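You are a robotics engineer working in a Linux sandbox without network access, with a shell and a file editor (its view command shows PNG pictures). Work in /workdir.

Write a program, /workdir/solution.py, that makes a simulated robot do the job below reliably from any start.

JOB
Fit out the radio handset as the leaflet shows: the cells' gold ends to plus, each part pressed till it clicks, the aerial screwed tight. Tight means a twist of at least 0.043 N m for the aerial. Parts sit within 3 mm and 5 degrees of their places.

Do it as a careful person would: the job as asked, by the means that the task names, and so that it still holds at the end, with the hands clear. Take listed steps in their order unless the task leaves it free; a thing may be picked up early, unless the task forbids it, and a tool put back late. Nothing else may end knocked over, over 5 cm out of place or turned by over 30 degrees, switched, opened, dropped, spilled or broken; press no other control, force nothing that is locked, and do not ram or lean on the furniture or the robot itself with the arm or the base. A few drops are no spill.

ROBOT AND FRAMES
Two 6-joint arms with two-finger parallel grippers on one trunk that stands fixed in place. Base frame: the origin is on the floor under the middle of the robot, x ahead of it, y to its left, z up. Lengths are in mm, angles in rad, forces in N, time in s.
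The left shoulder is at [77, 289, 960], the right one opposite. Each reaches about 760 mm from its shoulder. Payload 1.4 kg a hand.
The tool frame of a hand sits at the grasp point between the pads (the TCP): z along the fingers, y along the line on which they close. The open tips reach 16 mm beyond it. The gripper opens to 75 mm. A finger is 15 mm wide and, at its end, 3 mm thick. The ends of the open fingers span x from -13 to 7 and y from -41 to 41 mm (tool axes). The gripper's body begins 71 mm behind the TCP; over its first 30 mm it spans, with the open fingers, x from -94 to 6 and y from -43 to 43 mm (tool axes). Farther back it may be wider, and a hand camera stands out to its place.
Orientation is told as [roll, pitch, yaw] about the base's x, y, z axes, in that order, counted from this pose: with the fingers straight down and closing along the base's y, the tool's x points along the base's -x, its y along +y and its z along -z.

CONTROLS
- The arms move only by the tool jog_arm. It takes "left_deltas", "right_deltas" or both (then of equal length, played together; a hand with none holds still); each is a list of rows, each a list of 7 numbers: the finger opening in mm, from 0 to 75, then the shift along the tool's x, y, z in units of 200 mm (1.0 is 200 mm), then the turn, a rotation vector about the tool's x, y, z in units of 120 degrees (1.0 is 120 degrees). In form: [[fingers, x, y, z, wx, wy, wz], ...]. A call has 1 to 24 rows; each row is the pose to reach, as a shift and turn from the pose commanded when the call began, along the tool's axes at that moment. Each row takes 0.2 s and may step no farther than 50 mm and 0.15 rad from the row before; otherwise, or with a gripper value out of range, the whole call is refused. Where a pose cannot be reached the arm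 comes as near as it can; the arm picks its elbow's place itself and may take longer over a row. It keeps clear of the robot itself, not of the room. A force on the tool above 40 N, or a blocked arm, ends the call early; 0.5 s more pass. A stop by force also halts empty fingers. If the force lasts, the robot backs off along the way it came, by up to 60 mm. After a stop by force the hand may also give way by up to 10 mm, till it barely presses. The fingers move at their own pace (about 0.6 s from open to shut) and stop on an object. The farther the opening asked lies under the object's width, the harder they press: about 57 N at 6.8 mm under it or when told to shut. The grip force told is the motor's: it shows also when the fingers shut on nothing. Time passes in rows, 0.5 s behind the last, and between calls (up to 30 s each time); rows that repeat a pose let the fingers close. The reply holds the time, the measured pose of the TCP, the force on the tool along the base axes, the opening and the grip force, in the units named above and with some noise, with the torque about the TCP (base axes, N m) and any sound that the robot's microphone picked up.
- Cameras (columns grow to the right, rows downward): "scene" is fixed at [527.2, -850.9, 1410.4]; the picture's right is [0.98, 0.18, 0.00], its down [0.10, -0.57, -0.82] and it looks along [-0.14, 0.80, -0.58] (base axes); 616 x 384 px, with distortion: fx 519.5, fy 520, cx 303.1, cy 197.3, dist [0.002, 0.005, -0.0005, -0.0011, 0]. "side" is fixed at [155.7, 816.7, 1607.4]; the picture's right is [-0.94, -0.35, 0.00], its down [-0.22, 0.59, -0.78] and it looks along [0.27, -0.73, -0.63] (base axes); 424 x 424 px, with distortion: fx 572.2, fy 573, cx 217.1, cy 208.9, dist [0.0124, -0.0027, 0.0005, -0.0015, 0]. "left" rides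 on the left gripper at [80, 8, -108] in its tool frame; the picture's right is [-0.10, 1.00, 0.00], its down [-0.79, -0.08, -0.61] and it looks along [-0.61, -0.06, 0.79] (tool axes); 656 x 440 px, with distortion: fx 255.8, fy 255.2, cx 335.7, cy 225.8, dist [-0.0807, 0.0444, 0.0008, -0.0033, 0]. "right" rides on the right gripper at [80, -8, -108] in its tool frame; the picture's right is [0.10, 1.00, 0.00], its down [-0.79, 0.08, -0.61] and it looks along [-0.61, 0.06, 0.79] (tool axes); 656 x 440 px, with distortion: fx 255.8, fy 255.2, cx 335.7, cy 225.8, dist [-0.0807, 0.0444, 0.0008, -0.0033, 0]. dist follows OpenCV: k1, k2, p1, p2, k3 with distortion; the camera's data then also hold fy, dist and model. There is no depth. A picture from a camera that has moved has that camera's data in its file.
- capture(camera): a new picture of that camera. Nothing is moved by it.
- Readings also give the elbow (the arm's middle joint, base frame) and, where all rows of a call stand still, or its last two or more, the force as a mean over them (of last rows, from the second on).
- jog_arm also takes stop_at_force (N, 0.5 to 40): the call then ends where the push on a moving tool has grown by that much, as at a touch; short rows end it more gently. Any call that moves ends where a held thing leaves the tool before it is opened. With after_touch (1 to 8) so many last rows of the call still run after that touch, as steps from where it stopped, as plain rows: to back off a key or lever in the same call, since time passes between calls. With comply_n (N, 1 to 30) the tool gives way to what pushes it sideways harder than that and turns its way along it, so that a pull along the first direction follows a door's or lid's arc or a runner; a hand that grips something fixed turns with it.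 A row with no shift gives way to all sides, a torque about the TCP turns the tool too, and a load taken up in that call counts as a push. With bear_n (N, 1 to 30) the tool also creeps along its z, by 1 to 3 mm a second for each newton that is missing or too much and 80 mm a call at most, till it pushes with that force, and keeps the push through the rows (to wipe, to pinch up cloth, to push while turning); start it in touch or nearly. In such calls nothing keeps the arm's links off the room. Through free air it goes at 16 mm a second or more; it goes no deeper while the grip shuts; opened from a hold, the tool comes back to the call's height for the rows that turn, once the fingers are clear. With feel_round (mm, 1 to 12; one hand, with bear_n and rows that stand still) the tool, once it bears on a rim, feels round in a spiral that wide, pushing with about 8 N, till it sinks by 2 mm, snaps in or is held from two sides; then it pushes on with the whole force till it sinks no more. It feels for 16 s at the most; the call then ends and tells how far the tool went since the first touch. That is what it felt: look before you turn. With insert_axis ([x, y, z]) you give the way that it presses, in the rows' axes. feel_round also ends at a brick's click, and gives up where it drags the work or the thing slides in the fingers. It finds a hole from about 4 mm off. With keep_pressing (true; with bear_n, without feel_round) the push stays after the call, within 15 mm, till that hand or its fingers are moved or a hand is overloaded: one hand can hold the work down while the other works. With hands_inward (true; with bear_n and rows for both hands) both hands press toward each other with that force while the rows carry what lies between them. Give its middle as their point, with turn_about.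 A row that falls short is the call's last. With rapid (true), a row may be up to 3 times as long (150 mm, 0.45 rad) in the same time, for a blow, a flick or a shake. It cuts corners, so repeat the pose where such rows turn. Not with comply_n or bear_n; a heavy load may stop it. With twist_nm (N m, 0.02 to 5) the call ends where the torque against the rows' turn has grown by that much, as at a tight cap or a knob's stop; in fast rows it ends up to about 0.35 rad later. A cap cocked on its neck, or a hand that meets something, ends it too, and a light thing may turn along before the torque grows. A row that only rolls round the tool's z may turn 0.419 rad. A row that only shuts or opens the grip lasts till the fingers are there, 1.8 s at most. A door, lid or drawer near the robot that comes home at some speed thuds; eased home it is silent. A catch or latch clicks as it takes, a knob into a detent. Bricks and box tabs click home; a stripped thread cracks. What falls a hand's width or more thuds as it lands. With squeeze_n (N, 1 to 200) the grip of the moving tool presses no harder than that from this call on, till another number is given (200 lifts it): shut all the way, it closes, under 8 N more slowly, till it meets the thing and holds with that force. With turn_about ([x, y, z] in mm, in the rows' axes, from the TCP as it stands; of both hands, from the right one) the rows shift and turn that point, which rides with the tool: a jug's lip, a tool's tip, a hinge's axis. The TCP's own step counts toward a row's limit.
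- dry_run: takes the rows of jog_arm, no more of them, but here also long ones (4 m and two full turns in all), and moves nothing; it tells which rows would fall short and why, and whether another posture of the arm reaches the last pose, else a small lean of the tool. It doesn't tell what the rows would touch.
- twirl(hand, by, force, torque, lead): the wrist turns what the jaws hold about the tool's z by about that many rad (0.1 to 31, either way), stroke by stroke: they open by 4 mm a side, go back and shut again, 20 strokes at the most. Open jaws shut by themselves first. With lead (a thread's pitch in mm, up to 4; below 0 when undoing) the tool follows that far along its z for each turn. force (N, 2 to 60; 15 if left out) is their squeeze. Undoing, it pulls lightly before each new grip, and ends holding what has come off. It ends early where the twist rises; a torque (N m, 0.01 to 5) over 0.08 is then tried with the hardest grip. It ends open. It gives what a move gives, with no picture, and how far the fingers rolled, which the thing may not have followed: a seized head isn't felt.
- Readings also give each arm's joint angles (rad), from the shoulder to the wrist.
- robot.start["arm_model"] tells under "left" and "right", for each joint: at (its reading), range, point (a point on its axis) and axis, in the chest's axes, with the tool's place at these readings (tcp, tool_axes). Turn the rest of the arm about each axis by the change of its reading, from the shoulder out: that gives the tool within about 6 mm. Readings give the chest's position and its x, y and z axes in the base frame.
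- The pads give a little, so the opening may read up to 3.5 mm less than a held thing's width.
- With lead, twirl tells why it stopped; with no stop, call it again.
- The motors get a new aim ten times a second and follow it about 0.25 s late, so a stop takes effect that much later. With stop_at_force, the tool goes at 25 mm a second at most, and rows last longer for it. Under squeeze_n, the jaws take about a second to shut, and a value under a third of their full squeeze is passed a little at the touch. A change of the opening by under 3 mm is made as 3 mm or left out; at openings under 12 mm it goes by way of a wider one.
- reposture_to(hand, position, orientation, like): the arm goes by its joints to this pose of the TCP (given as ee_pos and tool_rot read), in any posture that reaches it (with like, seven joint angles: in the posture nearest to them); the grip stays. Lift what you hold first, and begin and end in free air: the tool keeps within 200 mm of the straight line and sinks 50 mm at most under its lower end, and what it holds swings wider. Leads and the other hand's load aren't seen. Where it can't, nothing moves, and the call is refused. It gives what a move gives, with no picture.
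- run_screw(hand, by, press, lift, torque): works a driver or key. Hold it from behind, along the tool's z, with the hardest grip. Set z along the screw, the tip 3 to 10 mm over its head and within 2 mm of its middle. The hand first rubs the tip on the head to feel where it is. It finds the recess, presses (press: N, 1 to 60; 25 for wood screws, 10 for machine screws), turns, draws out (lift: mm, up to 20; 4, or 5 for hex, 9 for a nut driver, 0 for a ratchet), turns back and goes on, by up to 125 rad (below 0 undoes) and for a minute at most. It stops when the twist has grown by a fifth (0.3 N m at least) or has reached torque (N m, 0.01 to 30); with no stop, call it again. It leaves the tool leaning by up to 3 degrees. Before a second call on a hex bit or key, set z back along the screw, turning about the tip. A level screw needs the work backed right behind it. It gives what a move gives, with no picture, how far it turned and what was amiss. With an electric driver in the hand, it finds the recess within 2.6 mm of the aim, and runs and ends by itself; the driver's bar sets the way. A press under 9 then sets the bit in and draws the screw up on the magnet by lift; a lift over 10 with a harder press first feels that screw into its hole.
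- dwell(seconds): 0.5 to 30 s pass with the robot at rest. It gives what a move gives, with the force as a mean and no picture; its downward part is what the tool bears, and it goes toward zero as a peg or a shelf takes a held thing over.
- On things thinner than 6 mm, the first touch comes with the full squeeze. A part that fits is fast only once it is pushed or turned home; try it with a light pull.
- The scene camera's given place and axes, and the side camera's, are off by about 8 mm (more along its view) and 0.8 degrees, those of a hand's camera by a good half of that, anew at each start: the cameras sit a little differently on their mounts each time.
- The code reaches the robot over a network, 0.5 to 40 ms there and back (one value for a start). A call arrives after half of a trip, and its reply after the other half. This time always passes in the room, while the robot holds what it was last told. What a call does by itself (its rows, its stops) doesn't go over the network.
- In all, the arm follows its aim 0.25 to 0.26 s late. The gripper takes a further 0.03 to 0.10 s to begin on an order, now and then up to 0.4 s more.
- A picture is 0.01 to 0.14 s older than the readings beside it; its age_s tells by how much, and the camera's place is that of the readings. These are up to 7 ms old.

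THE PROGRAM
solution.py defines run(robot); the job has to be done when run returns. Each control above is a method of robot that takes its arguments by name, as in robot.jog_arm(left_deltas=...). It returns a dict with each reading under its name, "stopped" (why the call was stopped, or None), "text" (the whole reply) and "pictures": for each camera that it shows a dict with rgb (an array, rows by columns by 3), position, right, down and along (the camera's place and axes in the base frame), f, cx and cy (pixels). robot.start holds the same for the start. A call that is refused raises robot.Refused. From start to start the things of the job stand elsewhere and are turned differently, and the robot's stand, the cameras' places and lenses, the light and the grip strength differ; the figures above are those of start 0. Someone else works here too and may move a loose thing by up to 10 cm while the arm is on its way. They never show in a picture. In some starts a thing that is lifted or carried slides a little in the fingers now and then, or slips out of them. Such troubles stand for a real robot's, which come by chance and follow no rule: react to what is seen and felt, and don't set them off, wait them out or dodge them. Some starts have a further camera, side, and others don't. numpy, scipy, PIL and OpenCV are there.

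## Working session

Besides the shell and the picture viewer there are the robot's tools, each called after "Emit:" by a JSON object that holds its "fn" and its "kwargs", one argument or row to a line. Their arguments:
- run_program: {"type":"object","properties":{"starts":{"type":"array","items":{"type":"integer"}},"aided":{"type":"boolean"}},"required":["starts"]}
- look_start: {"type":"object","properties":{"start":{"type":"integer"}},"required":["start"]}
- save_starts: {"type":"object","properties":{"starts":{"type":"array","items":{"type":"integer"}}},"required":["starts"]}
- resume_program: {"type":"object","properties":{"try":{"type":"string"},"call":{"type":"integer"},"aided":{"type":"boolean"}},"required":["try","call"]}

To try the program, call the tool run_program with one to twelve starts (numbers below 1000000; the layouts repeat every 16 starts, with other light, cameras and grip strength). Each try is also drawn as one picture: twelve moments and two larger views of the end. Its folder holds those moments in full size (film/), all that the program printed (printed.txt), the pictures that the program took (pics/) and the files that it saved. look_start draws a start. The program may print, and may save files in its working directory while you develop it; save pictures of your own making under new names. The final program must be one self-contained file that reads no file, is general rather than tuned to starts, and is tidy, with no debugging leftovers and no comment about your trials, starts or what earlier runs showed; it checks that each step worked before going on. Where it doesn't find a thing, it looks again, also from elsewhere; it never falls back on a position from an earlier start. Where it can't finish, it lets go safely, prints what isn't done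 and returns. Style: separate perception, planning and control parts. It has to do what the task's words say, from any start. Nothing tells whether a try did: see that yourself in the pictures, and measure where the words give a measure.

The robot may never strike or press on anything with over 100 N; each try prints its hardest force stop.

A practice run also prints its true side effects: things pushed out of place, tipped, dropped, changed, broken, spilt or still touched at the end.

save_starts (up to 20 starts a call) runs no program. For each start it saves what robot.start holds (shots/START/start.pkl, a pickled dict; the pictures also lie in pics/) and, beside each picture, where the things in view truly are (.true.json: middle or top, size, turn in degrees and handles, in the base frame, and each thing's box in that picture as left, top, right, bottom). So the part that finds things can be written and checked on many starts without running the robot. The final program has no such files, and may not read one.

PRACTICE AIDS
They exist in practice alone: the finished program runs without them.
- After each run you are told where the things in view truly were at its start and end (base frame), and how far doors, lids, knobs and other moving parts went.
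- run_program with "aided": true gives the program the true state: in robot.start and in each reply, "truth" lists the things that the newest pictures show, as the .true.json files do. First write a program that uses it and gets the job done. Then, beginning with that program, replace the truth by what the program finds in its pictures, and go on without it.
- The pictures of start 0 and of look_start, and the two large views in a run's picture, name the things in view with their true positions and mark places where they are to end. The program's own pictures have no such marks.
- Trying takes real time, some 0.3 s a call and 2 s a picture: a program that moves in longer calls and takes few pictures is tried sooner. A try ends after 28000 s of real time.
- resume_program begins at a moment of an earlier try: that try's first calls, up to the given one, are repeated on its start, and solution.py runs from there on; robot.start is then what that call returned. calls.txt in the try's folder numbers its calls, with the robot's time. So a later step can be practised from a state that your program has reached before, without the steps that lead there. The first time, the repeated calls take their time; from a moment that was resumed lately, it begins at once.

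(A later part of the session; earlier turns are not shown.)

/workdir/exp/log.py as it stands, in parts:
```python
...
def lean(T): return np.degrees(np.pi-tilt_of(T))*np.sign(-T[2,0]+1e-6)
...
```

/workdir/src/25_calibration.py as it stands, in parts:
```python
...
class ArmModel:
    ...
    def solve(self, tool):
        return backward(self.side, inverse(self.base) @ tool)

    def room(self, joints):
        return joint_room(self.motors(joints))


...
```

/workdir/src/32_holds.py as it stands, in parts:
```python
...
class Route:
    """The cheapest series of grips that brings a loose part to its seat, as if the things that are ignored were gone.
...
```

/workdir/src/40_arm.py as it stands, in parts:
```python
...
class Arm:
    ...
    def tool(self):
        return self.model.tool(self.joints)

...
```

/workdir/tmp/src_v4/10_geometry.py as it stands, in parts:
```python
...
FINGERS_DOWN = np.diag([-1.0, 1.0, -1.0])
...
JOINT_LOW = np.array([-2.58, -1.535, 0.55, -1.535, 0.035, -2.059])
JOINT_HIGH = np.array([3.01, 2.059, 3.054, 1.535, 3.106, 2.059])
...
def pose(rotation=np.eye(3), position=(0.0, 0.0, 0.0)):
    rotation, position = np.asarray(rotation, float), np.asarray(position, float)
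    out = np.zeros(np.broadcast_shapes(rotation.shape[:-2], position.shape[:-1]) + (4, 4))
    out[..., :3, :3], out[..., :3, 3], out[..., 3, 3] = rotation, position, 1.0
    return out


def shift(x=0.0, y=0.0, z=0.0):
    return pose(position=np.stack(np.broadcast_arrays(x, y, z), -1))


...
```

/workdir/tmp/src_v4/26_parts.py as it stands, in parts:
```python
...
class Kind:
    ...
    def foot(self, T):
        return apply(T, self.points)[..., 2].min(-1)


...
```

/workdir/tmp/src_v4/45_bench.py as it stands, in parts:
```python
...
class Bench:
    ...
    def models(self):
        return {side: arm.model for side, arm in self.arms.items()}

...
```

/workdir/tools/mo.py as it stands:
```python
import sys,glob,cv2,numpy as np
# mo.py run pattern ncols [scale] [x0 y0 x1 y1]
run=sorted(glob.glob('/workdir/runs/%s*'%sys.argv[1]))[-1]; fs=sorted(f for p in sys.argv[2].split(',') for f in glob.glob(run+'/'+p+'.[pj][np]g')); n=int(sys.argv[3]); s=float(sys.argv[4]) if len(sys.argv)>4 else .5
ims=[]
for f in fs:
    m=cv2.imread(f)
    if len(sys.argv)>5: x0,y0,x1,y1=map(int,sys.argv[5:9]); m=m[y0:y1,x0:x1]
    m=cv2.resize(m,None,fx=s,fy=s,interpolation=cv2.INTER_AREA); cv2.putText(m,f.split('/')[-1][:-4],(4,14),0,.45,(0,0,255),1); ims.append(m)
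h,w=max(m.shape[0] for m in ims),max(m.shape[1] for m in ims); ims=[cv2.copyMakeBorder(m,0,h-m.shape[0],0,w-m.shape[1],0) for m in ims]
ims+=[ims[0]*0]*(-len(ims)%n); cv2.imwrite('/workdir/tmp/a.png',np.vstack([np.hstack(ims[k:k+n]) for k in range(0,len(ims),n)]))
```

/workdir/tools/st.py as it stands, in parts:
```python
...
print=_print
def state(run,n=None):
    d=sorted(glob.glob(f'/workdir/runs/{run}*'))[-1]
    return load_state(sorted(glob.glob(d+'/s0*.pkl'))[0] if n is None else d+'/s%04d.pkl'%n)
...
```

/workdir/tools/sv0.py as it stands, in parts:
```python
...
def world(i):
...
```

```bash
cd /workdir && cat src/40_arm.py src/45_bench.py
```

```text
# ======================================================================================
# Control: one arm
# ======================================================================================

FRICTION = np.array([9.0, 28.0, 18.0, 16.0, 15.0, 13.0]) / 1000    # how far a moving joint trails its aim
STIFFNESS = np.array([80.0, 80.0, 80.0, 10.0, 10.0, 10.0]) * 1000  # N mm per rad
ELBOW_SAG = 0.009                                                  # how far the forearm's weight pulls it past its aim
RUN_UP = np.array([14.0, 25.0, 22.0, 25.0, 28.0, 25.0]) / 1000     # joint travel that makes a stroke repeatable


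class Trouble(Exception):
    """A step did not go as it should."""


class Lost(Trouble):
    """A thing is not where it should be."""


class Arm:
    """An arm with its gripper and camera. It is aimed joint by joint, ahead of its friction."""

    def __init__(self, robot, side):
        self.robot, self.side, self.opening = robot, side, WIDE_OPEN
        self.clicks, self.whites, self.stroke_bias = 0, [], np.zeros((2, 6))
        self._read(robot.start)
        self.aim, self.drive, self.aim_known = self.motors, np.zeros(6), False
        picture = robot.start["pictures"].get(side) or robot.capture(camera=side)["pictures"][side]
        self.model = ArmModel(side, inverse(forward(side, self.motors)) @ View(picture).pose)

    def _read(self, reply):
        side, self.reply = self.side, reply
        rotation = Rotation.from_euler("xyz", reply[side + "_tool_rot"]).as_matrix() @ FINGERS_DOWN
        self.motors = read_motors(side, pose(rotation, reply[side + "_ee_pos"]),
                                  np.delete(reply[side + "_joint angles"], 2))
        self.width = reply[side + "_width"]
        self.force = np.array(reply.get(side + "_mean force", reply[side + "_force"]), float)
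        self.clicks += any(word in str(reply.get("heard", "")) for word in ("snap", "click"))

    @property
    def joints(self):
        return self.model.joints(self.motors, self.drive)

    @property
    def tool(self):
        return self.model.tool(self.joints)

    def reach(self, T):
        """Joint angles for a true tool pose."""
        q = self.model.solve(T)
        if np.min(self.model.room(q)) < 0.01:
            raise Trouble("a pose is out of reach")
        return q

    def look(self):
        picture = self.robot.capture(camera=self.side)["pictures"][self.side]
        self.whites.append(white_of(picture))
        view = View(picture, np.median(self.whites, 0))
        view.pose, view.hidden = self.tool @ self.model.mount, hand_mask(view, self.model.mount, self.width)
        return view

    def regain_aim(self):
        """After a stop the robot's aim is no longer known: sets it anew where the tool is."""
        T = forward(self.side, self.motors)
        angles = Rotation.from_matrix(T[:3, :3] @ FINGERS_DOWN).as_euler("xyz")
        self.aim = self.motors
        try:
            self._read(self.robot.reposture_to(hand=self.side, position=T[:3, 3].tolist(), orientation=angles.tolist(),
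                                               like=np.insert(self.motors, 2, 0.0).tolist()))
            self.aim_known = True
        except self.robot.Refused:
            self.aim_known = False

    def play(self, aims, opening=None, watch=None, **options):
        """Sends motor aims as rows, with further rows between those that lie far apart. With a watch it goes in
        short bits, and calls that after each."""
        self.opening = self.opening if opening is None else float(np.clip(opening, 0, WIDE_OPEN))
        way = [self.aim]
        for aim in aims:
            step = jacobian(self.side, (aim + way[-1]) / 2) @ (aim - way[-1])
            count = int(max(np.linalg.norm(step[:3]) / 38, np.linalg.norm(step[3:]) / 0.12)) + 1
            way += list(np.linspace(way[-1], aim, count + 1)[1:])
        bit = 2 if watch else 24
        for first in range(1, len(way), bit):
            part, before = np.array(way[first:first + bit]), self.motors
            deltas = untwist(inverse(forward(self.side, self.aim)) @ forward(self.side, part))
            rows = np.insert(deltas / np.repeat([200, np.radians(120)], 3), 0, self.opening, axis=1)
            try:
                self._read(self.robot.jog_arm(**{self.side + "_deltas": rows.tolist()}, **options))
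            except self.robot.Refused as refusal:
                raise Trouble("the %s arm refused a move: %s" % (self.side, refusal))
            self.aim = part[-1]
            moved = np.abs(self.motors - before) > 0.004
            self.drive = np.where(moved | (len(part) > 5), np.tanh((self.aim - self.motors) / 0.003), self.drive)
            short = "".join(str(value).split("(")[0] for key, value in self.reply.items() if "out of reach" in key)
            #D if short or self.reply["stopped"]: log("   STOP", np.round(part * 1000).astype(int).tolist(), self.motors * 1000, {k: v for k, v in self.reply.items() if "reach" in k})
            if self.reply["stopped"] or str(len(rows)) in short.replace(",", " ").split():
                self.aim, self.aim_known = self.motors, False
                raise Trouble("the %s arm stopped: %s" % (self.side, self.reply["stopped"] or "out of reach"))
            if watch:
                watch()

    def follow(self, path, opening=None, step=45.0, watch=None):
        """Moves through joint angles, at most step mm a row and slower toward the end."""
        if not self.aim_known:
            self.regain_aim()
        path = np.vstack([self.joints, path])
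        run = np.append(0, np.cumsum(np.linalg.norm(np.diff(path, axis=0) * LEVERS, axis=1) + 1e-6))
        share = np.linspace(0, 1, int(1.4 * run[-1] / step) + 4)
        at = run[-1] * (1 - (1 - share) ** 1.4)
        way = np.stack([np.interp(at, run, column) for column in path.T], -1)
        drive = np.tanh(np.diff(way, axis=0) / np.diff(at)[:, None] * run[-1] / 0.004)
        aims = self.model.motors(way[1:], drive) + 0.85 * FRICTION * drive
        self.play([*aims, aims[-1]], opening, watch)

    def glide(self, T, opening=None, step=15.0):
        """Moves the tool along a straight line."""
        self.follow(self.reach(blend(self.tool, T, np.linspace(0, 1, 9)[1:])), opening, step)

    def grip(self, opening, **options):
        self.play([self.aim] * 3, opening, **options)

    def slopes(self, q, point):
        """Shift of a point of the tool, and the tool's turn, for each joint."""
        slopes = jacobian(self.side, q)
        slopes[:3] += np.cross(slopes[3:].T, forward(self.side, q)[:3, :3] @ point).T
        return np.vstack([self.model.base[:3, :3] @ slopes[:3], self.model.base[:3, :3] @ slopes[3:]])

    def rest(self):
        """Aims that leave every joint where it is, held by its friction."""
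        return self.motors + np.where(np.arange(6) == 2, -ELBOW_SAG, 0.3 * FRICTION * self.drive)

    def stroke(self, q, run):
        """Backs the joints off by their runs and brings them to q; those without a run rest."""
        signs, drive = np.sign(run), self.drive
        target, slot = self.model.motors(q, signs), (np.int32(signs < 0), np.arange(6))
        back, start, end = (np.where(signs, aim, self.rest()) for aim in (
            target - run + FRICTION * np.tanh((target - run - self.motors) / 0.01), target - run + 0.3 * signs * FRICTION,
            target + 0.8 * signs * FRICTION - self.stroke_bias[slot]))
        self.play([(self.aim + back) / 2, back, back, *np.linspace(start, end, 5), end, end])
        self.drive = np.where(signs, signs, drive)
        self.stroke_bias[slot] += 0.2 * np.abs(signs) * np.clip(self.motors - target, -0.01, 0.01)

    def run_from_above(self, q, point, height=16.0):
        """Runs for all joints that together bring a point of the tool straight down."""
        slopes, options = self.slopes(q, point)[:3], []
        for signs in block(*[(-1, 1)] * 6):
            steps = slopes * signs * RUN_UP
            more, lack = optimize.nnls(np.vstack([steps, np.eye(6)]), np.append(-height * Z - steps.sum(1), np.zeros(6)))
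            options.append((lack + 0.3 * np.maximum(steps[2] * (1 + more), 0).sum(), signs * RUN_UP * (1 + more)))
        return min(options, key=lambda option: option[0])[1]

    def settle(self, T, point, tolerance, tries=4):
        """Brings a point of the tool down to where it lies at pose T, with all joints; returns the miss."""
        if not self.aim_known:
            self.regain_aim()
        q = self.reach(T)
        for attempt in range(tries):
            self.stroke(q, self.run_from_above(q, point))
            miss = np.linalg.norm(apply(self.tool, point) - apply(T, point))
            if miss < tolerance * (1 + 0.2 * attempt):
                break
        return miss

    def landing(self, point, level):
        """Where a point of the tool meets a level if the shoulder alone lowers it."""
        place, way = apply(self.tool, point), self.slopes(self.joints, point)[:3, 1]
        return place + way * (level - place[2]) / way[2]

    def trim(self, point, goal, tolerance, tries=12):
        """Swings the wrist, or the elbow if the wrist would only do what the shoulder does, till the shoulder
        alone would lower a point of the tool onto the goal."""
        slopes = self.slopes(self.joints, point)[:3]
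        effects = slopes[:2] - np.outer(slopes[:2, 1] / slopes[2, 1], slopes[2])
        used = [3 if np.linalg.norm(effects[:, 3]) > 0.9 * abs(slopes[2, 3]) else 2, 4]
        self.play([self.rest()] * 2)
        for attempt in range(tries):
            error = (goal - self.landing(point, goal[2]))[:2]
            #D log("        trim", error, "%.1f" % (apply(self.tool, point)[2] - goal[2]), used)
            if np.linalg.norm(error) < tolerance * (1 + 0.1 * attempt):
                break
            q, run, steps = self.joints, np.zeros(6), np.linalg.solve(effects[:, used], error)
            needed = np.abs(steps) * np.linalg.norm(effects[:, used], axis=0) > 0.6 * tolerance
            q[used] += steps
            run[used] = needed * RUN_UP[used] * np.where(slopes[2, used] > 0, -1, 1)
            self.stroke(q, run)

    def lower(self, point, depth):
        """Lowers a point of the tool by the shoulder alone."""
        slope, drive, start = -self.slopes(self.joints, point)[2, 1], self.drive, self.rest()
        start[1] = self.motors[1] + 0.6 * FRICTION[1]
        goal, end = self.motors[1] + depth / slope, start + np.eye(6)[1] * (depth / slope + 0.2 * FRICTION[1])
        self.play([*np.linspace(start, end, 4), end])
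        for _ in range(2):
            if (goal - self.motors[1]) * slope > 0.8:
                self.play([self.aim + np.eye(6)[1] * (goal - self.motors[1])] * 2)
        self.drive = np.where(np.arange(6) == 1, 1.0, drive)

    def push(self, point, force, ahead=0.0):
        """Bears down on a point of the tool, which may give way by so many mm before the force fades."""
        slopes = self.slopes(self.joints, point)
        way = np.linalg.lstsq(slopes, np.append(-ahead * Z, np.zeros(3)), rcond=None)[0]
        aim = self.motors + way - force * slopes[2] / STIFFNESS
        drive = self.drive
        self.play([*np.linspace(self.aim, aim, 4)[1:], aim])
        self.drive = drive

    def relax(self):
        self.push(TIP_MIDDLE, 0.0)

    def wind(self, point, angle, press=0.0):
        """Turns the tool about the upright through one of its points while it bears down with a force.
        Returns the torque against the turn at its end."""
        angles = np.linspace(0, angle, int(abs(angle) / 0.08) + 3)
        q = self.reach(about(apply(self.tool, point), angles) @ self.tool)
        drive = np.tanh(np.diff(q, axis=0) / 0.001)
        load = press * np.array([self.slopes(joints, point)[2] for joints in q[1:]]) / STIFFNESS
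        aims = self.model.motors(q[1:], drive) + 0.85 * FRICTION * drive - load
        self.play([*aims, aims[-1]])
        return -np.sign(angle) * self.reply[self.side + "_wrist_torque"][2]


# ======================================================================================
# Control: getting about, and keeping track of the table
# ======================================================================================

Shot = collections.namedtuple("Shot", "side motors drive view")


class Load:
    """A part between the fingers; held is its pose in the tool's frame."""

    def __init__(self, part, hold, held, width, trusted):
        self.part, self.hold, self.held, self.width, self.trusted = part, hold, held, width, trusted
        self.anchor, self.downs = held, []

    @property
    def present_hold(self):
        return self.hold._replace(tool=inverse(self.held))


class Bench:
    """The two arms at the table, and what they know about it."""

    def __init__(self, robot):
        self.arms = {side: Arm(robot, side) for side in SIDES}
        self.arm, self.load, self.world, self.rng = self.arms["right"], None, None, np.random.default_rng(0)
        self.parked = set()

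    @property
    def models(self):
        return {side: arm.model for side, arm in self.arms.items()}

    @property
    def clicks(self):
        return sum(arm.clicks for arm in self.arms.values())

    def use(self, side):
        """Makes an arm the working one, with the other out of its way."""
        if self.arm.side != side:
            self.park()
        self.arm = self.arms[side]
        self.parked.discard(side)
        return self.arm

    def park(self):
        if self.arm.side not in self.parked:
            self.travel(park_pose(self.arm.side))
            self.parked.add(self.arm.side)

    def travel(self, T, opening=None):
        """Moves the working hand, with its load, round the things on the table to pose T."""
        arm, load, path = self.arm, self.load, [self.arm.reach(T)]
        if self.world:
            balls = hand_balls(max(arm.width, opening or 0.0))
            if load:
                balls = np.vstack([balls, part_balls(load.part.kind, load.held)])
            path = free_path(arm.model, arm.joints, path[0], balls, self.world, self.world.boxes(load and load.part))
        if path is None:
            raise Trouble("there is no free way for the %s hand" % arm.side)
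        #D if self.world: log("      path", path_report(self, path, balls))
        # should the aerial slip, the fingers may catch its rod and trail it, which stops no move
        arm.follow(path, opening, **(dict(step=25.0, watch=self.feel_load) if load and load.part.kind is AERIAL else {}))

    def rise(self, height, opening=None):
        self.arm.glide(raised(self.arm.model, self.arm.tool, height), opening)

    def tool_for(self, place):
        """The tool's pose that brings the load to a place given in the handset's frame."""
        return self.world.handset @ place @ inverse(self.load.held)

    def past_load(self, view):
        """The view without the load."""
        load = self.load
        return view.hide([apply(self.arm.tool @ load.held, solid) for solid in load.part.kind.solids]) if load else view

    def tour(self, side, postures):
        """Shots from these high postures of an arm."""
        arm, gate, shots = self.use(side), survey_poses(side)[1], []
        self.travel(gate, None if self.load else WIDE_OPEN)
        for q in postures:
            arm.follow([q])
            view = self.past_load(arm.look())
            shots.append(Shot(side, arm.motors, arm.drive, view))
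        arm.follow([arm.reach(gate)])
        return shots

    def survey(self, stray=0.0):
        """Shots of the whole table, from poses that stray by so many mm from the usual ones."""
        shots = []
        for side in [self.arm.side] + [side for side in SIDES if side != self.arm.side and not self.load]:
            shots += self.tour(side, survey_postures(self.models[side], stray, self.rng))
        return shots

    def close_survey(self, handset):
        """Shots of the handset from all sides."""
        return [shot for side in sorted(SIDES, key=lambda side: side != self.arm.side)
                for shot in self.tour(side, calibration_postures(self.models[side], handset, 8, self.rng))]

    def get_ready(self):
        """Learns where the hands truly are, and where the things lie."""
        for arm in self.arms.values():
            arm.follow([arm.reach(park_pose(arm.side))])
        for attempt in range(4):
            shots = self.survey(40.0 * attempt)
            if not (sightings := sight_handset(shots)):
                continue
            near = self.close_survey(calibrate(self.models, sightings, {})[1])
            shots, sightings = shots + near, sightings + sight_handset(near)
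            fingers = {side: measure_mount([shot.view for shot in shots if shot.side == side], model.told_mount,
                                           WIDE_OPEN) for side, model in self.models.items()}
            models, handset, misfit = calibrate(self.models, sightings, fingers)
            #D print("calibrated", len(sightings), "misfit %.2f" % misfit, handset[:3, 3], np.degrees(heading_of(handset)), [bool(f) for f in fingers.values()])
            if misfit < 2.2 + attempt:
                break
        else:
            raise Trouble("the handset was not found")
        for side, arm in self.arms.items():
            arm.model = models[side]
        for side, motors, drive, view in shots:
            view.pose = models[side].camera(motors, drive)
            view.hidden = hand_mask(view, models[side].mount, WIDE_OPEN)
        self.world = World(handset)
        self.world.take_stock([shot.view for shot in shots], self.rng)

    def look_round(self, attempt):
        """Finds the handset and the loose parts anew."""
        shots = self.survey(25.0 * min(attempt, 3))
        if attempt and not self.load:
            shots += self.close_survey(self.world.handset)
        sightings = sight_handset(shots)
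        if sightings:
            self.world.handset = mean_handset(self.models, sightings, self.world.table)
        if not self.load:
            self.world.take_stock([shot.view for shot in shots], self.rng, 0.07 * min(attempt, 3))

    def see_handset(self, view, doubt):
        """Updates the handset's pose from a near view. Returns how far it had moved, None if it does not show."""
        world, view = self.world, self.past_load(view)
        others = world.others(self.load and self.load.part)
        view = view.hide([apply(T, solid) for kind, T in others for solid in kind.solids])
        camera = inverse(world.handset) @ view.pose
        found = track_handset(view, camera, max(doubt, 3.0))
        if found is None:
            found, doubt = track_handset(view, camera, 14.0, 18) or find_handset(view), 100.0
        #D if found is None: print("    handset not seen"); snap("nohandset", view)
        if found is None:
            return None
        before, world.handset = world.handset, place_handset(view, *found, world.handset, world.table, doubt)
        #D log("    handset moved", deg(inverse(before) @ world.handset))
        return np.linalg.norm(apply(world.handset, RING_PLACES) - apply(before, RING_PLACES), axis=1).max()

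    def see_part(self, part, doubt):
        """Updates a loose part's pose from a new view. Returns how far it had moved, None if it does not show."""
        view = self.world.isolate(self.arm.look(), part, part.pose)
        found = spot_part(view, part.kind, part.pose, doubt)
        #D snap("part", view, [(part.pose if found is None else found, part.kind.pieces)]); log("    part", None if found is None else deg(shift(*-part.pose[:3, 3]) @ found @ inverse(pose(part.pose[:3, :3]))))
        if found is None:
            return None
        before, part.pose = part.pose, found
        return np.linalg.norm((found - before)[:3, 3])

    def see_load(self, view):
        """Updates how the load sits between the fingers; returns how far it had slid."""
        arm, load = self.arm, self.load
        self.feel_load()
        view = self.world.isolate(view, load.part, arm.tool @ load.held)
        before, load.downs = load.held, load.downs[-1:] + [-arm.tool[2, :3]]
        if found := spot_held_part(view, arm.model.mount, load.part.kind, load.anchor, load.downs):
            load.held, load.anchor = found[0], found[0] if found[1] else load.anchor
        #D snap("held", view, [(arm.tool @ load.held, load.part.kind.pieces)]); log("    held", found and found[1], (load.held - before)[:3, 3], np.degrees(untwist(load.held @ inverse(before))[3:]), "w %.1f" % arm.width)
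        return np.linalg.norm((load.held - before)[:3, 3])

    def feel_load(self):
        """Checks by the fingers' opening that the load is still where it was gripped."""
        arm, load = self.arm, self.load
        if not load or arm.width > load.width - 3.0:
            return
        if arm.width < 2.0:
            self.load, load.part.pose = None, None
            raise Lost("the %s slipped out of the fingers" % load.part.name)
        load.width = arm.width
        self.rise(30)
        view = self.world.isolate(arm.look(), load.part, arm.tool @ load.held)
        found = find_held_part(view, arm.model.mount, load.part.kind, load.held, -arm.tool[2, :3])
        #D snap("slid", view, [(arm.tool @ (load.held if found is None else found), load.part.kind.pieces)])
        if found is None:
            load.trusted, found = False, pose(position=-1.3 * load.part.kind.half.max() * arm.tool[2, :3]) @ load.held
        load.held = load.anchor = found
        load.hold = load.hold._replace(width=arm.width + 1)
        raise Trouble("the %s has slid through the fingers" % load.part.name)
```

```bash
cd /workdir && awk '/@156/,/@219/' runs/048_start86/log.txt | cut -c1-700; sed -n 155,195p runs/048_start86/calls.txt | cut -c1-260
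```

```text
  @156 
  deliver second cell seat lean -6 [566.4 132.3 799.5]
      path gaps 27 26 34 | 26
      fits [1.0, 0.85, 0.85, 0.85]
      [d015]
    held False [-0.1  0.0  0.4] [-0.0 -0.4  0.0] w 12.6
    handset moved [-0.2  0.4  1.3  0.1  0.1  0.0]
      fits [1.0, 0.84, 0.84, 0.84]
      [d016]
    held False [ 0.1 -0.1  0.0] [-0.0  0.1 -0.0] w 12.6
    handset moved [ 0.6  0.0 -1.5 -0.0 -0.0  0.1]
    in 1 [-3.5 -0.8  3.9 -0.1  0.2 -0.1] [-0.3 -0.6  1.5] w 12.6 
    3.5 [-2.0 -1.1  2.6 -0.5  0.6 -0.0] [ 8.8 -3.8 -0.3] w 12.6 
    -2.0 [-1.6 -1.3  1.3 -0.5  0.8 -0.1] [ 5.9 -1.7  5.7] w 12.6 
   STOP [[191, 1121, 903, 1086, 1475, 1796], [191, 1121, 903, 1086, 1475, 1796], [191, 1121, 903, 1086, 1475, 1796]] [ 207.6 1092.4  890.1 1075.8 1445.7 1815.3] {'left hand out of reach, approached as far as the arm can': "row 1 (row 1: the arm can't take that pose from this posture; short by 0.0 mm and 0.052 rad)"}
  @167 
  poke second cell left 0.0 lean -8
      path gaps 32 32 35 | 32
      path gaps 35 34 34 | 34
    handset moved [-0.4 -0.5  0.6  0.1  0.1 -0.1]
        trim [-2.0  1.1] 6.8 [3, 4]
        trim [-1.0  2.7] 6.5 [3, 4]
        trim [-0.8  2.7] 6.4 [3, 4]
        trim [-1.5  2.5] 6.5 [3, 4]
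        trim [-1.5  2.3] 6.9 [3, 4]
        trim [-1.6  2.4] 7.2 [3, 4]
        trim [-3.3  3.2] 7.7 [3, 4]
        trim [-6.4  3.8] 6.9 [3, 4]
        trim [-10.4   3.7] 3.4 [3, 4]
        trim [-10.1   5.1] 3.3 [3, 4]
        trim [-10.6   4.9] 2.8 [3, 4]
        trim [-10.6   5.1] 2.7 [3, 4]
    8 [ -4.7 -15.7  -1.5] [0.1 0.8 8.4] 
    14 [ -2.9 -16.9  -6.2] [-1.9 -0.9 15.9] 
  @193 
  poke second cell left 17.0 lean -8
      path gaps 21 21 34 | 21
      path gaps 33 33 34 | 33
    handset moved [-0.5  0.1 -0.1 -0.0 -0.0 -0.2]
        trim [-0.5 -0.7] 2.0 [3, 4]
        trim [0.6 0.6] 1.3 [3, 4]
        trim [0.7 0.4] 1.2 [3, 4]
        trim [0.6 0.2] 1.2 [3, 4]
        trim [0.8 0.1] 1.1 [3, 4]
        trim [1.5 0.6] 2.0 [3, 4]
        trim [1.1 0.2] 1.6 [3, 4]
        trim [-4.3  0.5] 3.3 [3, 4]
        trim [-7.3  1.4] 2.9 [3, 4]
        trim [-10.1   1.0] 1.1 [3, 4]
        trim [-10.7   0.7] -0.8 [3, 4]
        trim [-10.3   1.3] -0.4 [3, 4]
    8 [ -1.1 -12.5  -3.9] [-0.4  1.5  8.5] 
    14 [ -0.9 -11.5  -6.8] [-2.8  0.6 17.2] 
  @219 
155 325.6 s jog_arm
156 325.6 s capture
157 331.4 s jog_arm
158 335.0 s jog_arm
159 335.0 s capture
160 336.9 s jog_arm
161 339.4 s jog_arm
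162 339.4 s capture
163 342.1 s jog_arm
164 344.6 s jog_arm
165 346.4 s jog_arm
166 348.1 s jog_arm
167 350.6 s jog_arm
168 352.4 s jog_arm
169 354.2 s jog_arm
170 354.2 s capture
171 356.9 s jog_arm
172 359.6 s jog_arm
173 362.1 s jog_arm
174 364.6 s jog_arm
175 367.2 s jog_arm
176 368.1 s jog_arm
177 370.6 s jog_arm
178 373.1 s jog_arm
179 375.7 s jog_arm
180 378.2 s jog_arm
181 380.7 s jog_arm
182 383.2 s jog_arm
183 385.8 s jog_arm
184 388.3 s jog_arm
185 390.8 s jog_arm
186 393.4 s jog_arm
187 395.9 s jog_arm
188 398.4 s jog_arm
189 400.1 s jog_arm
190 401.5 s jog_arm
191 402.8 s jog_arm
192 404.5 s jog_arm
193 406.7 s jog_arm
194 411.6 s jog_arm
195 413.6 s jog_arm
```

```bash
cd /workdir && grep -H 'STOP' runs/0[34]*/log.txt | sed -E 's/\[\[.*\], (\[[-0-9, ]*\])\]/ last \1/' | cut -c1-420 | awk '{c[$1]++; if (c[$1]<5) print}' | head -50; grep -n "RANGE\|LIMIT" src/10_geometry.py | head
```

```text
runs/033_start3/log.txt:   STOP  last [229, 694, 1689, 564, 1170, -813] [ 237.1  660.6 1694.8  531.8 1167.5 -796.3] {}
runs/041_start0/log.txt:   STOP  last [268, 1082, 854, 1080, 1607, -78] [ 271.0 1123.4  872.0 1062.9 1607.6  -74.1] {}
runs/041_start0/log.txt:   STOP  last [537, 1221, 931, 1016, 1837, 750] [ 535.7 1093.8  854.8  943.4 1871.2  751.1] {}
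runs/041_start13/log.txt:   STOP  last [329, 746, 1579, 544, 1157, -956] [ 339.8  700.4 1578.7  513.0 1158.3 -939.6] {'left hand out of reach, approached as far as the arm can': "row 1 (row 1: the arm can't take that pose from this posture; short by 0.0 mm and 0.07 rad)"}
runs/041_start13/log.txt:   STOP  last [329, 739, 1596, 528, 1160, -956] [ 338.9  691.4 1599.8  489.0 1161.8 -936.9] {'left hand out of reach, approached as far as the arm can': "row 1 (row 1: the arm can't take that pose from this posture; short by 0.0 mm and 0.07 rad)"}
runs/041_start13/log.txt:   STOP  last [330, 736, 1592, 532, 1161, -953] [ 340.7  689.2 1594.5  494.9 1161.2 -930.8] {'left hand out of reach, approached as far as the arm can': "row 1 (row 1: the arm can't take that pose from this posture; short by 0.0 mm and 0.07 rad)"}
runs/041_start13/log.txt:   STOP  last [331, 736, 1593, 532, 1161, -952] [ 342.1  691.7 1588.5  502.8 1164.6 -932.6] {'left hand out of reach, approached as far as the arm can': "row 1 (row 1: the arm can't take that pose from this posture; short by 0.0 mm and 0.07 rad)"}
runs/041_start14/log.txt:   STOP  last [489, 905, 1304, 599, 1150, -810] [ 497.3  851.9 1312.2  550.0 1149.7 -783.5] {'left hand out of reach, approached as far as the arm can': "row 1 (row 1: the arm can't take that pose from this posture; short by 0.0 mm and 0.087 rad)"}
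runs/041_start14/log.txt:   STOP  last [492, 901, 1304, 598, 1155, -806] [ 500.8  851.1 1310.8  544.7 1149.4 -775.9] {'left hand out of reach, approached as far as the arm can': "row 1 (row 1: the arm can't take that pose from this posture; short by 0.0 mm and 0.087 rad)"}
runs/041_start14/log.txt:   STOP  last [490, 898, 1314, 588, 1152, -805] [ 499.0  846.3 1321.6  533.3 1148.3 -772.0] {'left hand out of reach, approached as far as the arm can': "row 1 (row 1: the arm can't take that pose from this posture; short by 0.0 mm and 0.087 rad)"}
runs/041_start14/log.txt:   STOP  last [489, 893, 1321, 587, 1157, -803] [ 497.2  843.8 1325.9  533.1 1149.8 -770.3] {'left hand out of reach, approached as far as the arm can': "row 1 (row 1: the arm can't take that pose from this posture; short by 0.0 mm and 0.087 rad)"}
runs/042_start13/log.txt:   STOP  last [332, 736, 1595, 528, 1162, -956] [ 341.9  689.6 1596.7  493.2 1162.4 -938.0] {'left hand out of reach, approached as far as the arm can': "row 1 (row 1: the arm can't take that pose from this posture; short by 0.0 mm and 0.07 rad)"}
runs/044_start44/log.txt:   STOP  last [1005, 342, 2198, 386, 2049, 1160] [1000.7  295.1 2169.6  436.4 2046.6 1158.0] {'left hand out of reach, approached as far as the arm can': "row 1 (row 1: the arm would meet the robot's body; short by 3.0 mm and 0.0 rad)"}
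runs/044_start44/log.txt:   STOP  last [1007, 343, 2196, 392, 2053, 1160] [1003.8  297.2 2167.1  442.5 2051.0 1158.8] {'left hand out of reach, approached as far as the arm can': "row 1 (row 1: the arm would meet the robot's body; short by 5.0 mm and 0.0 rad)"}
runs/044_start44/log.txt:   STOP  last [1003, 347, 2190, 396, 2045, 1155] [1000.1  301.1 2161.8  444.9 2043.4 1155.1] {'left hand out of reach, approached as far as the arm can': "row 1 (row 1: the arm would meet the robot's body; short by 3.0 mm and 0.0 rad)"}
runs/044_start44/log.txt:   STOP  last [1006, 342, 2198, 388, 2052, 1162] [1002.2  296.3 2169.2  438.1 2049.5 1160.9] {'left hand out of reach, approached as far as the arm can': "row 1 (row 1: the arm would meet the robot's body; short by 4.0 mm and 0.0 rad)"}
runs/048_start118/log.txt:   STOP  last [219, 933, 1188, 855, 1013, -1288] [  227.1   909.4  1176.3   873.6  1027.5 -1279.4] {}
runs/048_start86/log.txt:   STOP  last [191, 1121, 903, 1086, 1475, 1796] [ 207.6 1092.4  890.1 1075.8 1445.7 1815.3] {'left hand out of reach, approached as far as the arm can': "row 1 (row 1: the arm can't take that pose from this posture; short by 0.0 mm and 0.052 rad)"}
runs/048_start86/log.txt:   STOP  last [601, 1140, 1163, 873, 1682, 1421] [ 599.6 1000.1 1216.4  832.4 1670.7 1414.4] {'left hand out of reach, approached as far as the arm can': "row 1 (row 1: the arm can't take that pose from this posture; short by 0.0 mm and 0.07 rad)"}
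runs/048_start86/log.txt:   STOP  last [583, 1246, 871, 1146, 1572, 1427] [ 588.6  974.8 1275.5  773.3 1595.3 1374.6] {}
```

```bash
cd /workdir && sed -n 75,162p src/10_geometry.py
```

```text
def heading_of(T):
    return np.arctan2(T[..., 1, 0], T[..., 0, 0])


def link_poses(side, q):
    """Frames of the six joints and of the tool."""
    sign, q = SIDES[side], np.moveaxis(np.asarray(q, float), -1, 0)
    steps = (pose(position=ARM_BASE * (1, sign, 1)) @ turn(-sign * Z, q[0]),
             shift(x=SHOULDER) @ turn(Y, q[1]),
             shift(z=UPPER_ARM) @ turn(Y, q[2] - np.pi / 2),
             shift(FOREARM[0], 0.0, FOREARM[1]) @ turn(Y, q[3]),
             shift(x=WRIST) @ turn(sign * Z, q[4] - np.pi / 2),
             turn(-sign * X, q[5]),
             shift(HAND[0], 0.0, -HAND[1]) @ turn(Y, np.pi / 2))
    return list(itertools.accumulate(steps, np.matmul))


def forward(side, q):
    return link_poses(side, q)[-1]


def jacobian(side, q):
    """Shift and turn of the tool (base axes) for each joint."""
    sign, frames = SIDES[side], link_poses(side, q)
    axes = np.stack([f[..., :3, :3] @ a for f, a in zip(frames, (-sign * Z, Y, Y, Y, sign * Z, -sign * X))], -2)
    levers = np.stack([frames[-1][..., :3, 3] - f[..., :3, 3] for f in frames[:6]], -2)
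    return np.swapaxes(np.concatenate([np.cross(axes, levers), axes], -1), -1, -2)


def backward(side, T):
    """Elbow-up joint angles for tool poses; NaN where they are out of reach."""
    sign, x, z = SIDES[side], T[..., :3, 0], T[..., :3, 2]
    wrist = T[..., :3, 3] - HAND[1] * x - HAND[0] * z - ARM_BASE * (1, sign, 1)
    azimuth = np.arctan2(wrist[..., 1], wrist[..., 0])
    out = unit(wrist * (1, 1, 0))
    across = np.cross(Z, out)
    pitch = np.arctan2(-z[..., 2], (z * out).sum(-1))
    along = np.cos(pitch)[..., None] * out - np.sin(pitch)[..., None] * Z
    knuckle = wrist - WRIST * along
    radius, height, forearm = (knuckle * out).sum(-1) - SHOULDER, knuckle[..., 2], np.hypot(*FOREARM)
    cosine = (radius ** 2 + height ** 2 - UPPER_ARM ** 2 - forearm ** 2) / (2 * UPPER_ARM * forearm)
    bend = np.arccos(np.where(np.abs(cosine) <= 1, cosine, np.nan))
    lean = np.arctan2(radius, height) - np.arctan2(forearm * np.sin(bend), UPPER_ARM + forearm * np.cos(bend))
    elbow = bend + np.arctan2(FOREARM[1], FOREARM[0])
    under = np.cross(across, along)
    roll = np.arctan2((np.cross(under, x) * z).sum(-1), (under * x).sum(-1))
    swing = np.arcsin(np.clip((z * across).sum(-1), -1, 1))
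    return np.stack([-sign * azimuth, lean, elbow, pitch - lean - elbow + np.pi / 2,
                     np.pi / 2 + sign * swing, -sign * roll], -1)


def read_motors(side, T, q):
    """The joint angles that best agree with both the reading T of the tool's pose and their own, coarser reading q."""
    weights = np.repeat([1 / 0.1, 1 / 0.0005], 3)
    slopes, now = weights[:, None] * jacobian(side, q), forward(side, q)
    errors = weights * np.append((T - now)[:3, 3], untwist(T @ inverse(now))[3:])
    return q + np.linalg.solve(slopes.T @ slopes + spread([0.001] * 6), slopes.T @ errors)


def joint_room(q):
    """Distance of the nearest joint from its limit; -1 where there is no posture."""
    return np.nan_to_num(np.minimum(q - JOINT_LOW, JOINT_HIGH - q).min(-1), nan=-1.0)


def robust_fit(residuals, start, steps, prior, rounds=4):
    """Gauss-Newton fit that discounts outliers.

    residuals maps a batch of parameter vectors to errors in standard deviations, prior is the
    information on the parameters' being zero. Returns the parameters, the information that the
    errors gave on them, and the last errors."""
    x, steps = np.array(start, float), np.asarray(steps, float)
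    for _ in range(rounds):
        errors = residuals(x + np.vstack([np.zeros(len(x)), np.diag(steps)]))
        slopes = (errors[1:] - errors[0]) / steps[:, None]
        scale = max(2.0, 2.0 * np.median(np.abs(errors[0])))
        weighted = slopes / (1 + (errors[0] / scale) ** 2)
        information = weighted @ slopes.T
        x -= np.linalg.solve(information + prior, weighted @ errors[0] + prior @ x)
    return x, information, residuals(x[None])[0]


def spread(*sigmas):
    """Information matrix of independent parameters with these standard deviations."""
    return np.diag(1.0 / np.square(np.hstack(sigmas)))
```

```bash
cd /workdir && grep -v 'handset moved\|path\| trim \|\[d' runs/048_start118/log.txt | cut -c1-250 | head -80
```

```text
calibrated 24 misfit 0.94 [529.0 129.4 738.5] 90.29777083909238 [True, True]
  found cell [([519.0, -234.0, 745.0], 0.87), ([695.0, -33.0, 745.0], 0.63)]
  found cover [([677.0, 85.0, 749.0], 0.95)]
  found crystal [([441.0, 65.0, 742.0], 0.98)]
  found red knob [([434.0, 198.0, 748.0], 0.99)]
  found blue knob [([490.0, -165.0, 748.0], 1.0)]
  found aerial [([590.0, -48.0, 796.0], 0.94)]
  @73 
  take first cell right cost 11.1 lean 8 skew 0.0 opening 34 [ 519.1 -233.9  745.4]
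    part [ 1.9 -1.5 -0.0 -0.1 -0.1 -0.4]
    part [ 1.1 -0.6 -0.8 -0.1 -0.1  1.2]
    part [ 0.6 -0.3 -1.0 -0.1 -0.1  0.2]
    part [ 0.0 -0.2 -0.4 -0.1 -0.1 -0.1]
    width 12.7 of 14.0 [-0.6  4.9 -2.7 -1.6  0.7  0.3]
      fits [1.0, 0.84, 0.84, 0.84]
    held False [-0.2  0.3  0.5] [ 0.0 -1.2  0.2] w 12.7
  @92 
  deliver first cell relay lean 6 [ 539.4 -169.8  759.4]
      fits [1.0, 0.84, 0.84, 0.84]
    held False [ 0.1  0.1 -0.1] [ 0.0 -0.5  0.0] w 12.7
  @100 
  take first cell left cost 3.6 lean 45 skew 0.0 opening 34 [ 540.5 -170.6  745.5]
    part [-2.5  2.7 -1.2 -0.0 -0.0  0.1]
    part None
    width 12.7 of 14.0 [-0.2 -2.9 -1.9  0.3  0.2  0.2]
      fits [0.55, 0.38, 0.38, 0.38]
    held False [-1.0 -0.0 -0.6] [-0.0  0.9 -0.0] w 12.7
  @113 
  deliver first cell seat lean 32 [535.0 136.5 797.6]
      fits [0.48, 0.24, 0.24, 0.24]
    held False [-0.1 -0.1 -0.0] [-0.0  0.1 -0.0] w 12.7
   STOP [[233, 887, 1166, 899, 1045, -1263], [248, 866, 1137, 923, 1077, -1237], [248, 866, 1137, 923, 1077, -1237], [238, 886, 1160, 903, 1058, -1254], [233, 898, 1167, 891, 1047, -1263], [228, 910, 1174, 879, 1035, -1271], [224, 921, 1181, 867, 102
  TROUBLE the left arm stopped: stopped in row 10 (left hand): the held thing left the tool; the commanded pose is now the measured one clock 255.6
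  @121 
  look round 0
  found cell [([539.0, 134.0, 783.0], 0.81), ([696.0, -35.0, 745.0], 0.58)]
  found cover [([679.0, 84.0, 749.0], 0.92), ([771.0, -131.0, 784.0], 0.67), ([793.0, -29.0, 784.0], 0.66)]
  found crystal [([441.0, 65.0, 742.0], 1.0)]
  found red knob [([434.0, 197.0, 748.0], 1.0)]
  found blue knob [([490.0, -166.0, 748.0], 1.0)]
  found aerial [([590.0, -50.0, 796.0], 0.93)]
  @150 
  take first cell left cost 2.2 lean 20 skew 0.0 opening 34 [538.6 133.9 782.8]
    part None
    part None
    part None
    width 13.0 of 14.0 [-0.9  1.9 -0.2 -0.4 -0.2  0.1]
      fits [0.0, -0.15, 0.34, 0.34]
    held None [0.0 0.0 0.0] [0.0 0.0 0.0] w 13.0
  @167 
  deliver first cell relay lean 23 [627.2 200.0 756.3]
      fits [0.12, -0.04, 0.39, 0.39]
    held True [-1.1  0.1 -3.1] [ 0.1 11.7  0.2] w 13.0
  @177 
  take first cell left cost 2.7 lean 23 skew 0.0 opening 34 [630.8 199.1 745.5]
    part [ 2.9 -1.9 -0.4 -0.0 -0.2 -0.0]
    part None
    width 12.7 of 14.0 [ 0.4 -5.2 -1.8  0.1 -0.1  0.4]
      fits [0.96, 0.79, 0.79, 0.79]
    held False [-0.3 -0.2  1.1] [-0.1 -0.4 -0.1] w 12.7
  @186 
  deliver first cell seat lean 8 [536.0 131.3 801.7]
      fits [0.93, 0.78, 0.78, 0.78]
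    held False [ 0.5  0.2 -1.0] [0.2 0.7 0.3] w 12.7
      fits [0.94, 0.79, 0.79, 0.79]
    held False [ 0.0  0.0 -0.0] [-0.1 -0.4 -0.2] w 12.7
    in -1 [ 2.3 -0.3  4.1 -0.2  0.2  0.0] [ 0.6 -0.2  1.8] w 12.7 
    3.5 [-4.2  2.2  3.7  0.2 -0.0 -0.1] [-8.2  3.6 -0.9] w 12.7 
    -2.0 [-3.4  1.0 -0.8  0.2 -0.4  0.0] [-5.4  2.5  0.5] w 12.7 
  @199 
  poke first cell left 0.0 lean 0
    8 [-0.2 -1.4  1.8] [ 2.4 -0.7  7.0] 
    14 [ 0.9  0.8 -4.5] [ 5.0 -1.7 14.0] snap
FITTED first cell clock 441.7
  @214 
  take second cell left cost 26.6 lean 50 skew 0.0 opening 26 [695.7 -35.0 745.0]
    part [-0.4  0.5  2.1 -0.1 -0.2 -0.3]
    part None
    part None
    part None
```

```bash
cd /workdir && grep -v 'handset moved\|path\| trim \|\[d' runs/048_start118/log.txt | cut -c1-250 | sed -n 80,92p; cat tools/st.py; cat src/27_room.py; ls runs/048_start118/s*.pkl
```

```text
    part None
    width 12.7 of 14.0 [-3.0 -0.9  0.4 -0.1 -0.6  0.5]
      fits [0.4, 0.38, 0.46, 0.47]
    held True [3.8 0.1 2.4] [0.2 8.5 0.1] w 12.7
  @236 
  TROUBLE there is no way to set the second cell down clock 485.2
  @237 
  TROUBLE there is no way to set the second cell down clock 488.6
  @238 
  TROUBLE there is no way to set the second cell down clock 493.1
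  @239 
  TROUBLE there is no way to set the second cell down clock 496.6
  @239 
import glob,os,sys
os.chdir('/workdir/tmp')
exec((str().join(open(f).read() for f in sorted(glob.glob("/workdir/src/[0-9]*.py")))).replace("#D ","" if os.environ.get("DEV") else "#D ")+open("/workdir/exp/log.py").read())
print=_print
def state(run,n=None):
    d=sorted(glob.glob(f'/workdir/runs/{run}*'))[-1]
    return load_state(sorted(glob.glob(d+'/s0*.pkl'))[0] if n is None else d+'/s%04d.pkl'%n)
def sv(name,im): cv2.imwrite('/workdir/tmp/%s.png'%name,im[...,::-1])
# ======================================================================================
# Perception: what else stands on the table
# ======================================================================================

Box = collections.namedtuple("Box", "pose half")


def spanned(T, *spans):
    """The box with these spans along the axes of a pose."""
    spans = np.array(spans, float)
    return Box(T @ pose(position=spans.mean(1)), np.ptp(spans, axis=1) / 2)


def textured_points(views):
    """Places of the marks that two views have in common."""
    sift, matcher, marked, points = cv2.SIFT_create(700), cv2.BFMatcher(), [], [np.zeros((0, 3))]
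    for view in views:
        rows = slice(np.flatnonzero(view.hidden.min(1) == 0).max(initial=0) + 20)
        grey = np.uint8(np.clip(200 * (view.rgb[rows] / view.white).mean(-1), 0, 255))
        marks, looks = sift.detectAndCompute(grey, ~view.hidden[rows])
        if len(marks) > 2:
            marked.append((view.pose[:3, 3], unit(view.rays([m.pt for m in marks]) @ view.pose[:3, :3].T), looks))
    for (eye, rays, looks), (other_eye, other_rays, other_looks) in itertools.combinations(marked, 2):
        pairs = np.array([(a.queryIdx, a.trainIdx) for a, b in matcher.knnMatch(looks, other_looks, k=2)
                          if a.distance < 0.75 * b.distance], int).reshape(-1, 2)
        u, v, base = rays[pairs[:, 0]], other_rays[pairs[:, 1]], other_eye - eye
        cosine = (u * v).sum(1)
        sine2 = np.maximum(1 - cosine ** 2, 1e-9)
        near, far = (u @ base - cosine * (v @ base)) / sine2, (cosine * (u @ base) - v @ base) / sine2
        first, second = eye + near[:, None] * u, other_eye + far[:, None] * v
        good = (sine2 > 0.03) & (np.minimum(near, far) > 80) & (near < 800) & (np.linalg.norm(first - second, axis=1) < 5)
        points.append((first + second)[good] / 2)
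    return np.vstack(points)


def find_leaflet(views, table, rng):
    """A box round the print on the leaflet that leans back behind the parts, or None if none shows."""
    points = textured_points(views)
    points = points[(points[:, 2] > table + 12) & (points[:, 2] < table + 320)]
    points = points[np.unique(np.round(points / 6), axis=0, return_index=True)[1]]
    if len(points) < 30:
        return None
    corners = points[rng.integers(len(points), size=(3, 3000))]
    normals = unit(np.cross(corners[1] - corners[0], corners[2] - corners[0]))
    levels = (normals * corners[0]).sum(1)
    support = np.array([(np.abs(points @ normal - level) < 4).sum() for normal, level in zip(normals, levels)])
    support *= np.linalg.norm(normals[:, :2], axis=1) > 0.7
    if support.max() < max(30, 0.1 * len(points)):
        return None
    near = np.abs(points @ normals[support.argmax()] - levels[support.argmax()]) < 4
    for _ in range(3):
        middle = points[near].mean(0)
        normal = np.linalg.svd(points[near] - middle, full_matrices=False)[2][2]
        near = np.abs((points - middle) @ normal) < 5
    normal = normal * np.sign(normal[2])
    along = unit(np.cross(Z, normal))
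    up = np.cross(normal, along)
    left, right = np.percentile((points[near] - middle) @ along, (1, 99))
    foot = pose(np.column_stack([along, up, normal]), middle + up * (table - middle[2]) / up[2])
    return spanned(foot, (left, right), (0, 320), (-80, 3))


def paleness(views, height, step):
    """A grid over the table at some height, and the share of the views that show its points pale."""
    xs, ys = np.arange(100, 850, step), np.arange(-800, 600, step)
    grid = np.stack([*np.meshgrid(xs, ys, indexing="ij"), np.full((len(xs), len(ys)), height)], -1)
    pale = np.array([showing(view, "pale", grid) for view in views])
    return grid, np.where(np.isfinite(pale).sum(0) > 2, mean_seen(pale, 0), np.nan)


def within(points, boxes, margin):
    return np.any([(np.abs(apply(inverse(box.pose), points)) <= box.half + margin).all(-1) for box in boxes], 0)


def find_clutter(views, table, known):
    """Boxes round the low things that are not among the known boxes."""
    grid, pale = paleness(views, table + 10, 5.0)
    labels, count = ndimage.label(ndimage.binary_opening((pale < 0.17) & ~within(grid, known, 14), np.ones((3, 3))))
    boxes = []
    for label in range(1, count + 1):
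        middle, size, angle = cv2.minAreaRect(np.float32(grid[labels == label][:, :2]))
        if max(size) < 170:
            boxes.append(Box(shift(*middle, table + 18) @ turn(Z, np.radians(angle)), np.append(size, 28) / 2 + 4))
    return boxes


def find_ground(views, table, feet):
    """Points of the table top that lie well away from its edges. Since a pale wall may look like more table,
    only points between the feet of things that stand on it count."""
    grid, pale = paleness(views, table, 10.0)
    hull = cv2.convexHull(np.float32(feet[:, :2]))
    inside = np.reshape([cv2.pointPolygonTest(hull, p, True) for p in grid[..., :2].reshape(-1, 2).tolist()], pale.shape)
    top = ndimage.binary_fill_holes((pale > 0.6) | (inside > 0))
    return grid[(ndimage.distance_transform_edt(top, sampling=10.0) > 45) & (inside > 15)]


runs/048_start118/s0073.pkl
runs/048_start118/s0092.pkl
runs/048_start118/s0100.pkl
runs/048_start118/s0113.pkl
runs/048_start118/s0121.pkl
runs/048_start118/s0150.pkl
runs/048_start118/s0167.pkl
runs/048_start118/s0177.pkl
runs/048_start118/s0186.pkl
runs/048_start118/s0199.pkl
runs/048_start118/s0214.pkl
runs/048_start118/s0236.pkl
runs/048_start118/s0237.pkl
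runs/048_start118/s0238.pkl
runs/048_start118/s0239.pkl
```

```bash
cd /workdir && cat > tmp/t1.py <<'E'
exec(open('/workdir/tools/st.py').read())
np.set_printoptions(precision=2,suppress=True,linewidth=200)
b=state('048_start118',236)
ld=b.load; print(ld.held, ld.hold.tool, lean(b.arm.tool))
r=Route(b.models,b.world,ld.part)
places,onward,costs=r.relays
print(np.unique(places[:,:2,3].round(),axis=0)); print(len(b.world.ground))
h=ld.present_hold
c,t=r.costs('left',places,[h],8.0); print(c.reshape(-1,32).min(1), onward.reshape(-1,32).min(1))
c,t=r.costs('left',places,[ld.hold],8.0); print(c.reshape(-1,32).min(1))
kind, hanging = ld.part.kind, pose(FINGERS_DOWN @ h.tool[:3, :3].T)
spots = np.unique(places[:, :2, 3].round(), axis=0)
drops = shift(*spots.T, b.world.table - kind.foot(hanging) + np.array([[3.0], [9.0]])) @ hanging
c,t=r.costs('left',np.concatenate(list(drops)),[h],8.0); print(c.ravel()); 
T=drops[0]@h.tool
print(T[:, :3,3]); q=b.models['left'].solve(T); print(q, b.models['left'].room(q))
print(JOINT_LOW,JOINT_HIGH)
E
python3 tmp/t1.py; python3 tools/mo.py 048_start118 'd02[5-9]*' 3 1; ls runs/048_start118/d*.jpg | tail -5
```

```text
[[-0.56 -0.29 -0.78 -6.54]
 [-0.00  0.94 -0.34  0.05]
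 [ 0.83 -0.19 -0.52 32.78]
 [ 0.00  0.00  0.00  1.00]] [[ -0.68   0.00   0.73 -31.78]
 [  0.00   1.00   0.00   0.00]
 [ -0.73   0.00  -0.68  10.87]
 [  0.00   0.00   0.00   1.00]] 50.13376597023135
[[ 530.00 -230.00]
 [ 540.00 -170.00]
 [ 590.00 -220.00]
 [ 600.00 -160.00]
 [ 630.00  200.00]
 [ 650.00 -210.00]]
1475
[1000.00 1000.00 1000.00] [13.56 17.35 10.64]
[1.54 5.49 1.47]
[1000.00 1000.00 1000.00 1000.00 1000.00 1000.00 1000.00 1000.00 1000.00 1000.00 1000.00 1000.00]
[[ 523.46 -230.05  798.54]
 [ 533.46 -170.05  798.54]
 [ 583.46 -220.05  798.54]
 [ 593.46 -160.05  798.54]
 [ 623.46  199.95  798.54]
 [ 643.46 -210.05  798.54]]
[[0.82  nan  nan  nan 1.57 0.82]
 [0.75  nan  nan  nan 1.57 0.75]
 [0.75  nan  nan  nan 1.57 0.75]
 [0.68  nan  nan  nan 1.57 0.68]
 [0.16  nan  nan  nan 1.57 0.16]
 [0.69  nan  nan  nan 1.57 0.69]] [-1.00 -1.00 -1.00 -1.00 -1.00 -1.00]
[-2.58 -1.53  0.55 -1.53  0.04 -2.06] [3.01 2.06 3.05 1.53 3.11 2.06]
runs/048_start118/d021_part.jpg
runs/048_start118/d022_part.jpg
runs/048_start118/d023_part.jpg
runs/048_start118/d024_part.jpg
runs/048_start118/d025_held.jpg
```

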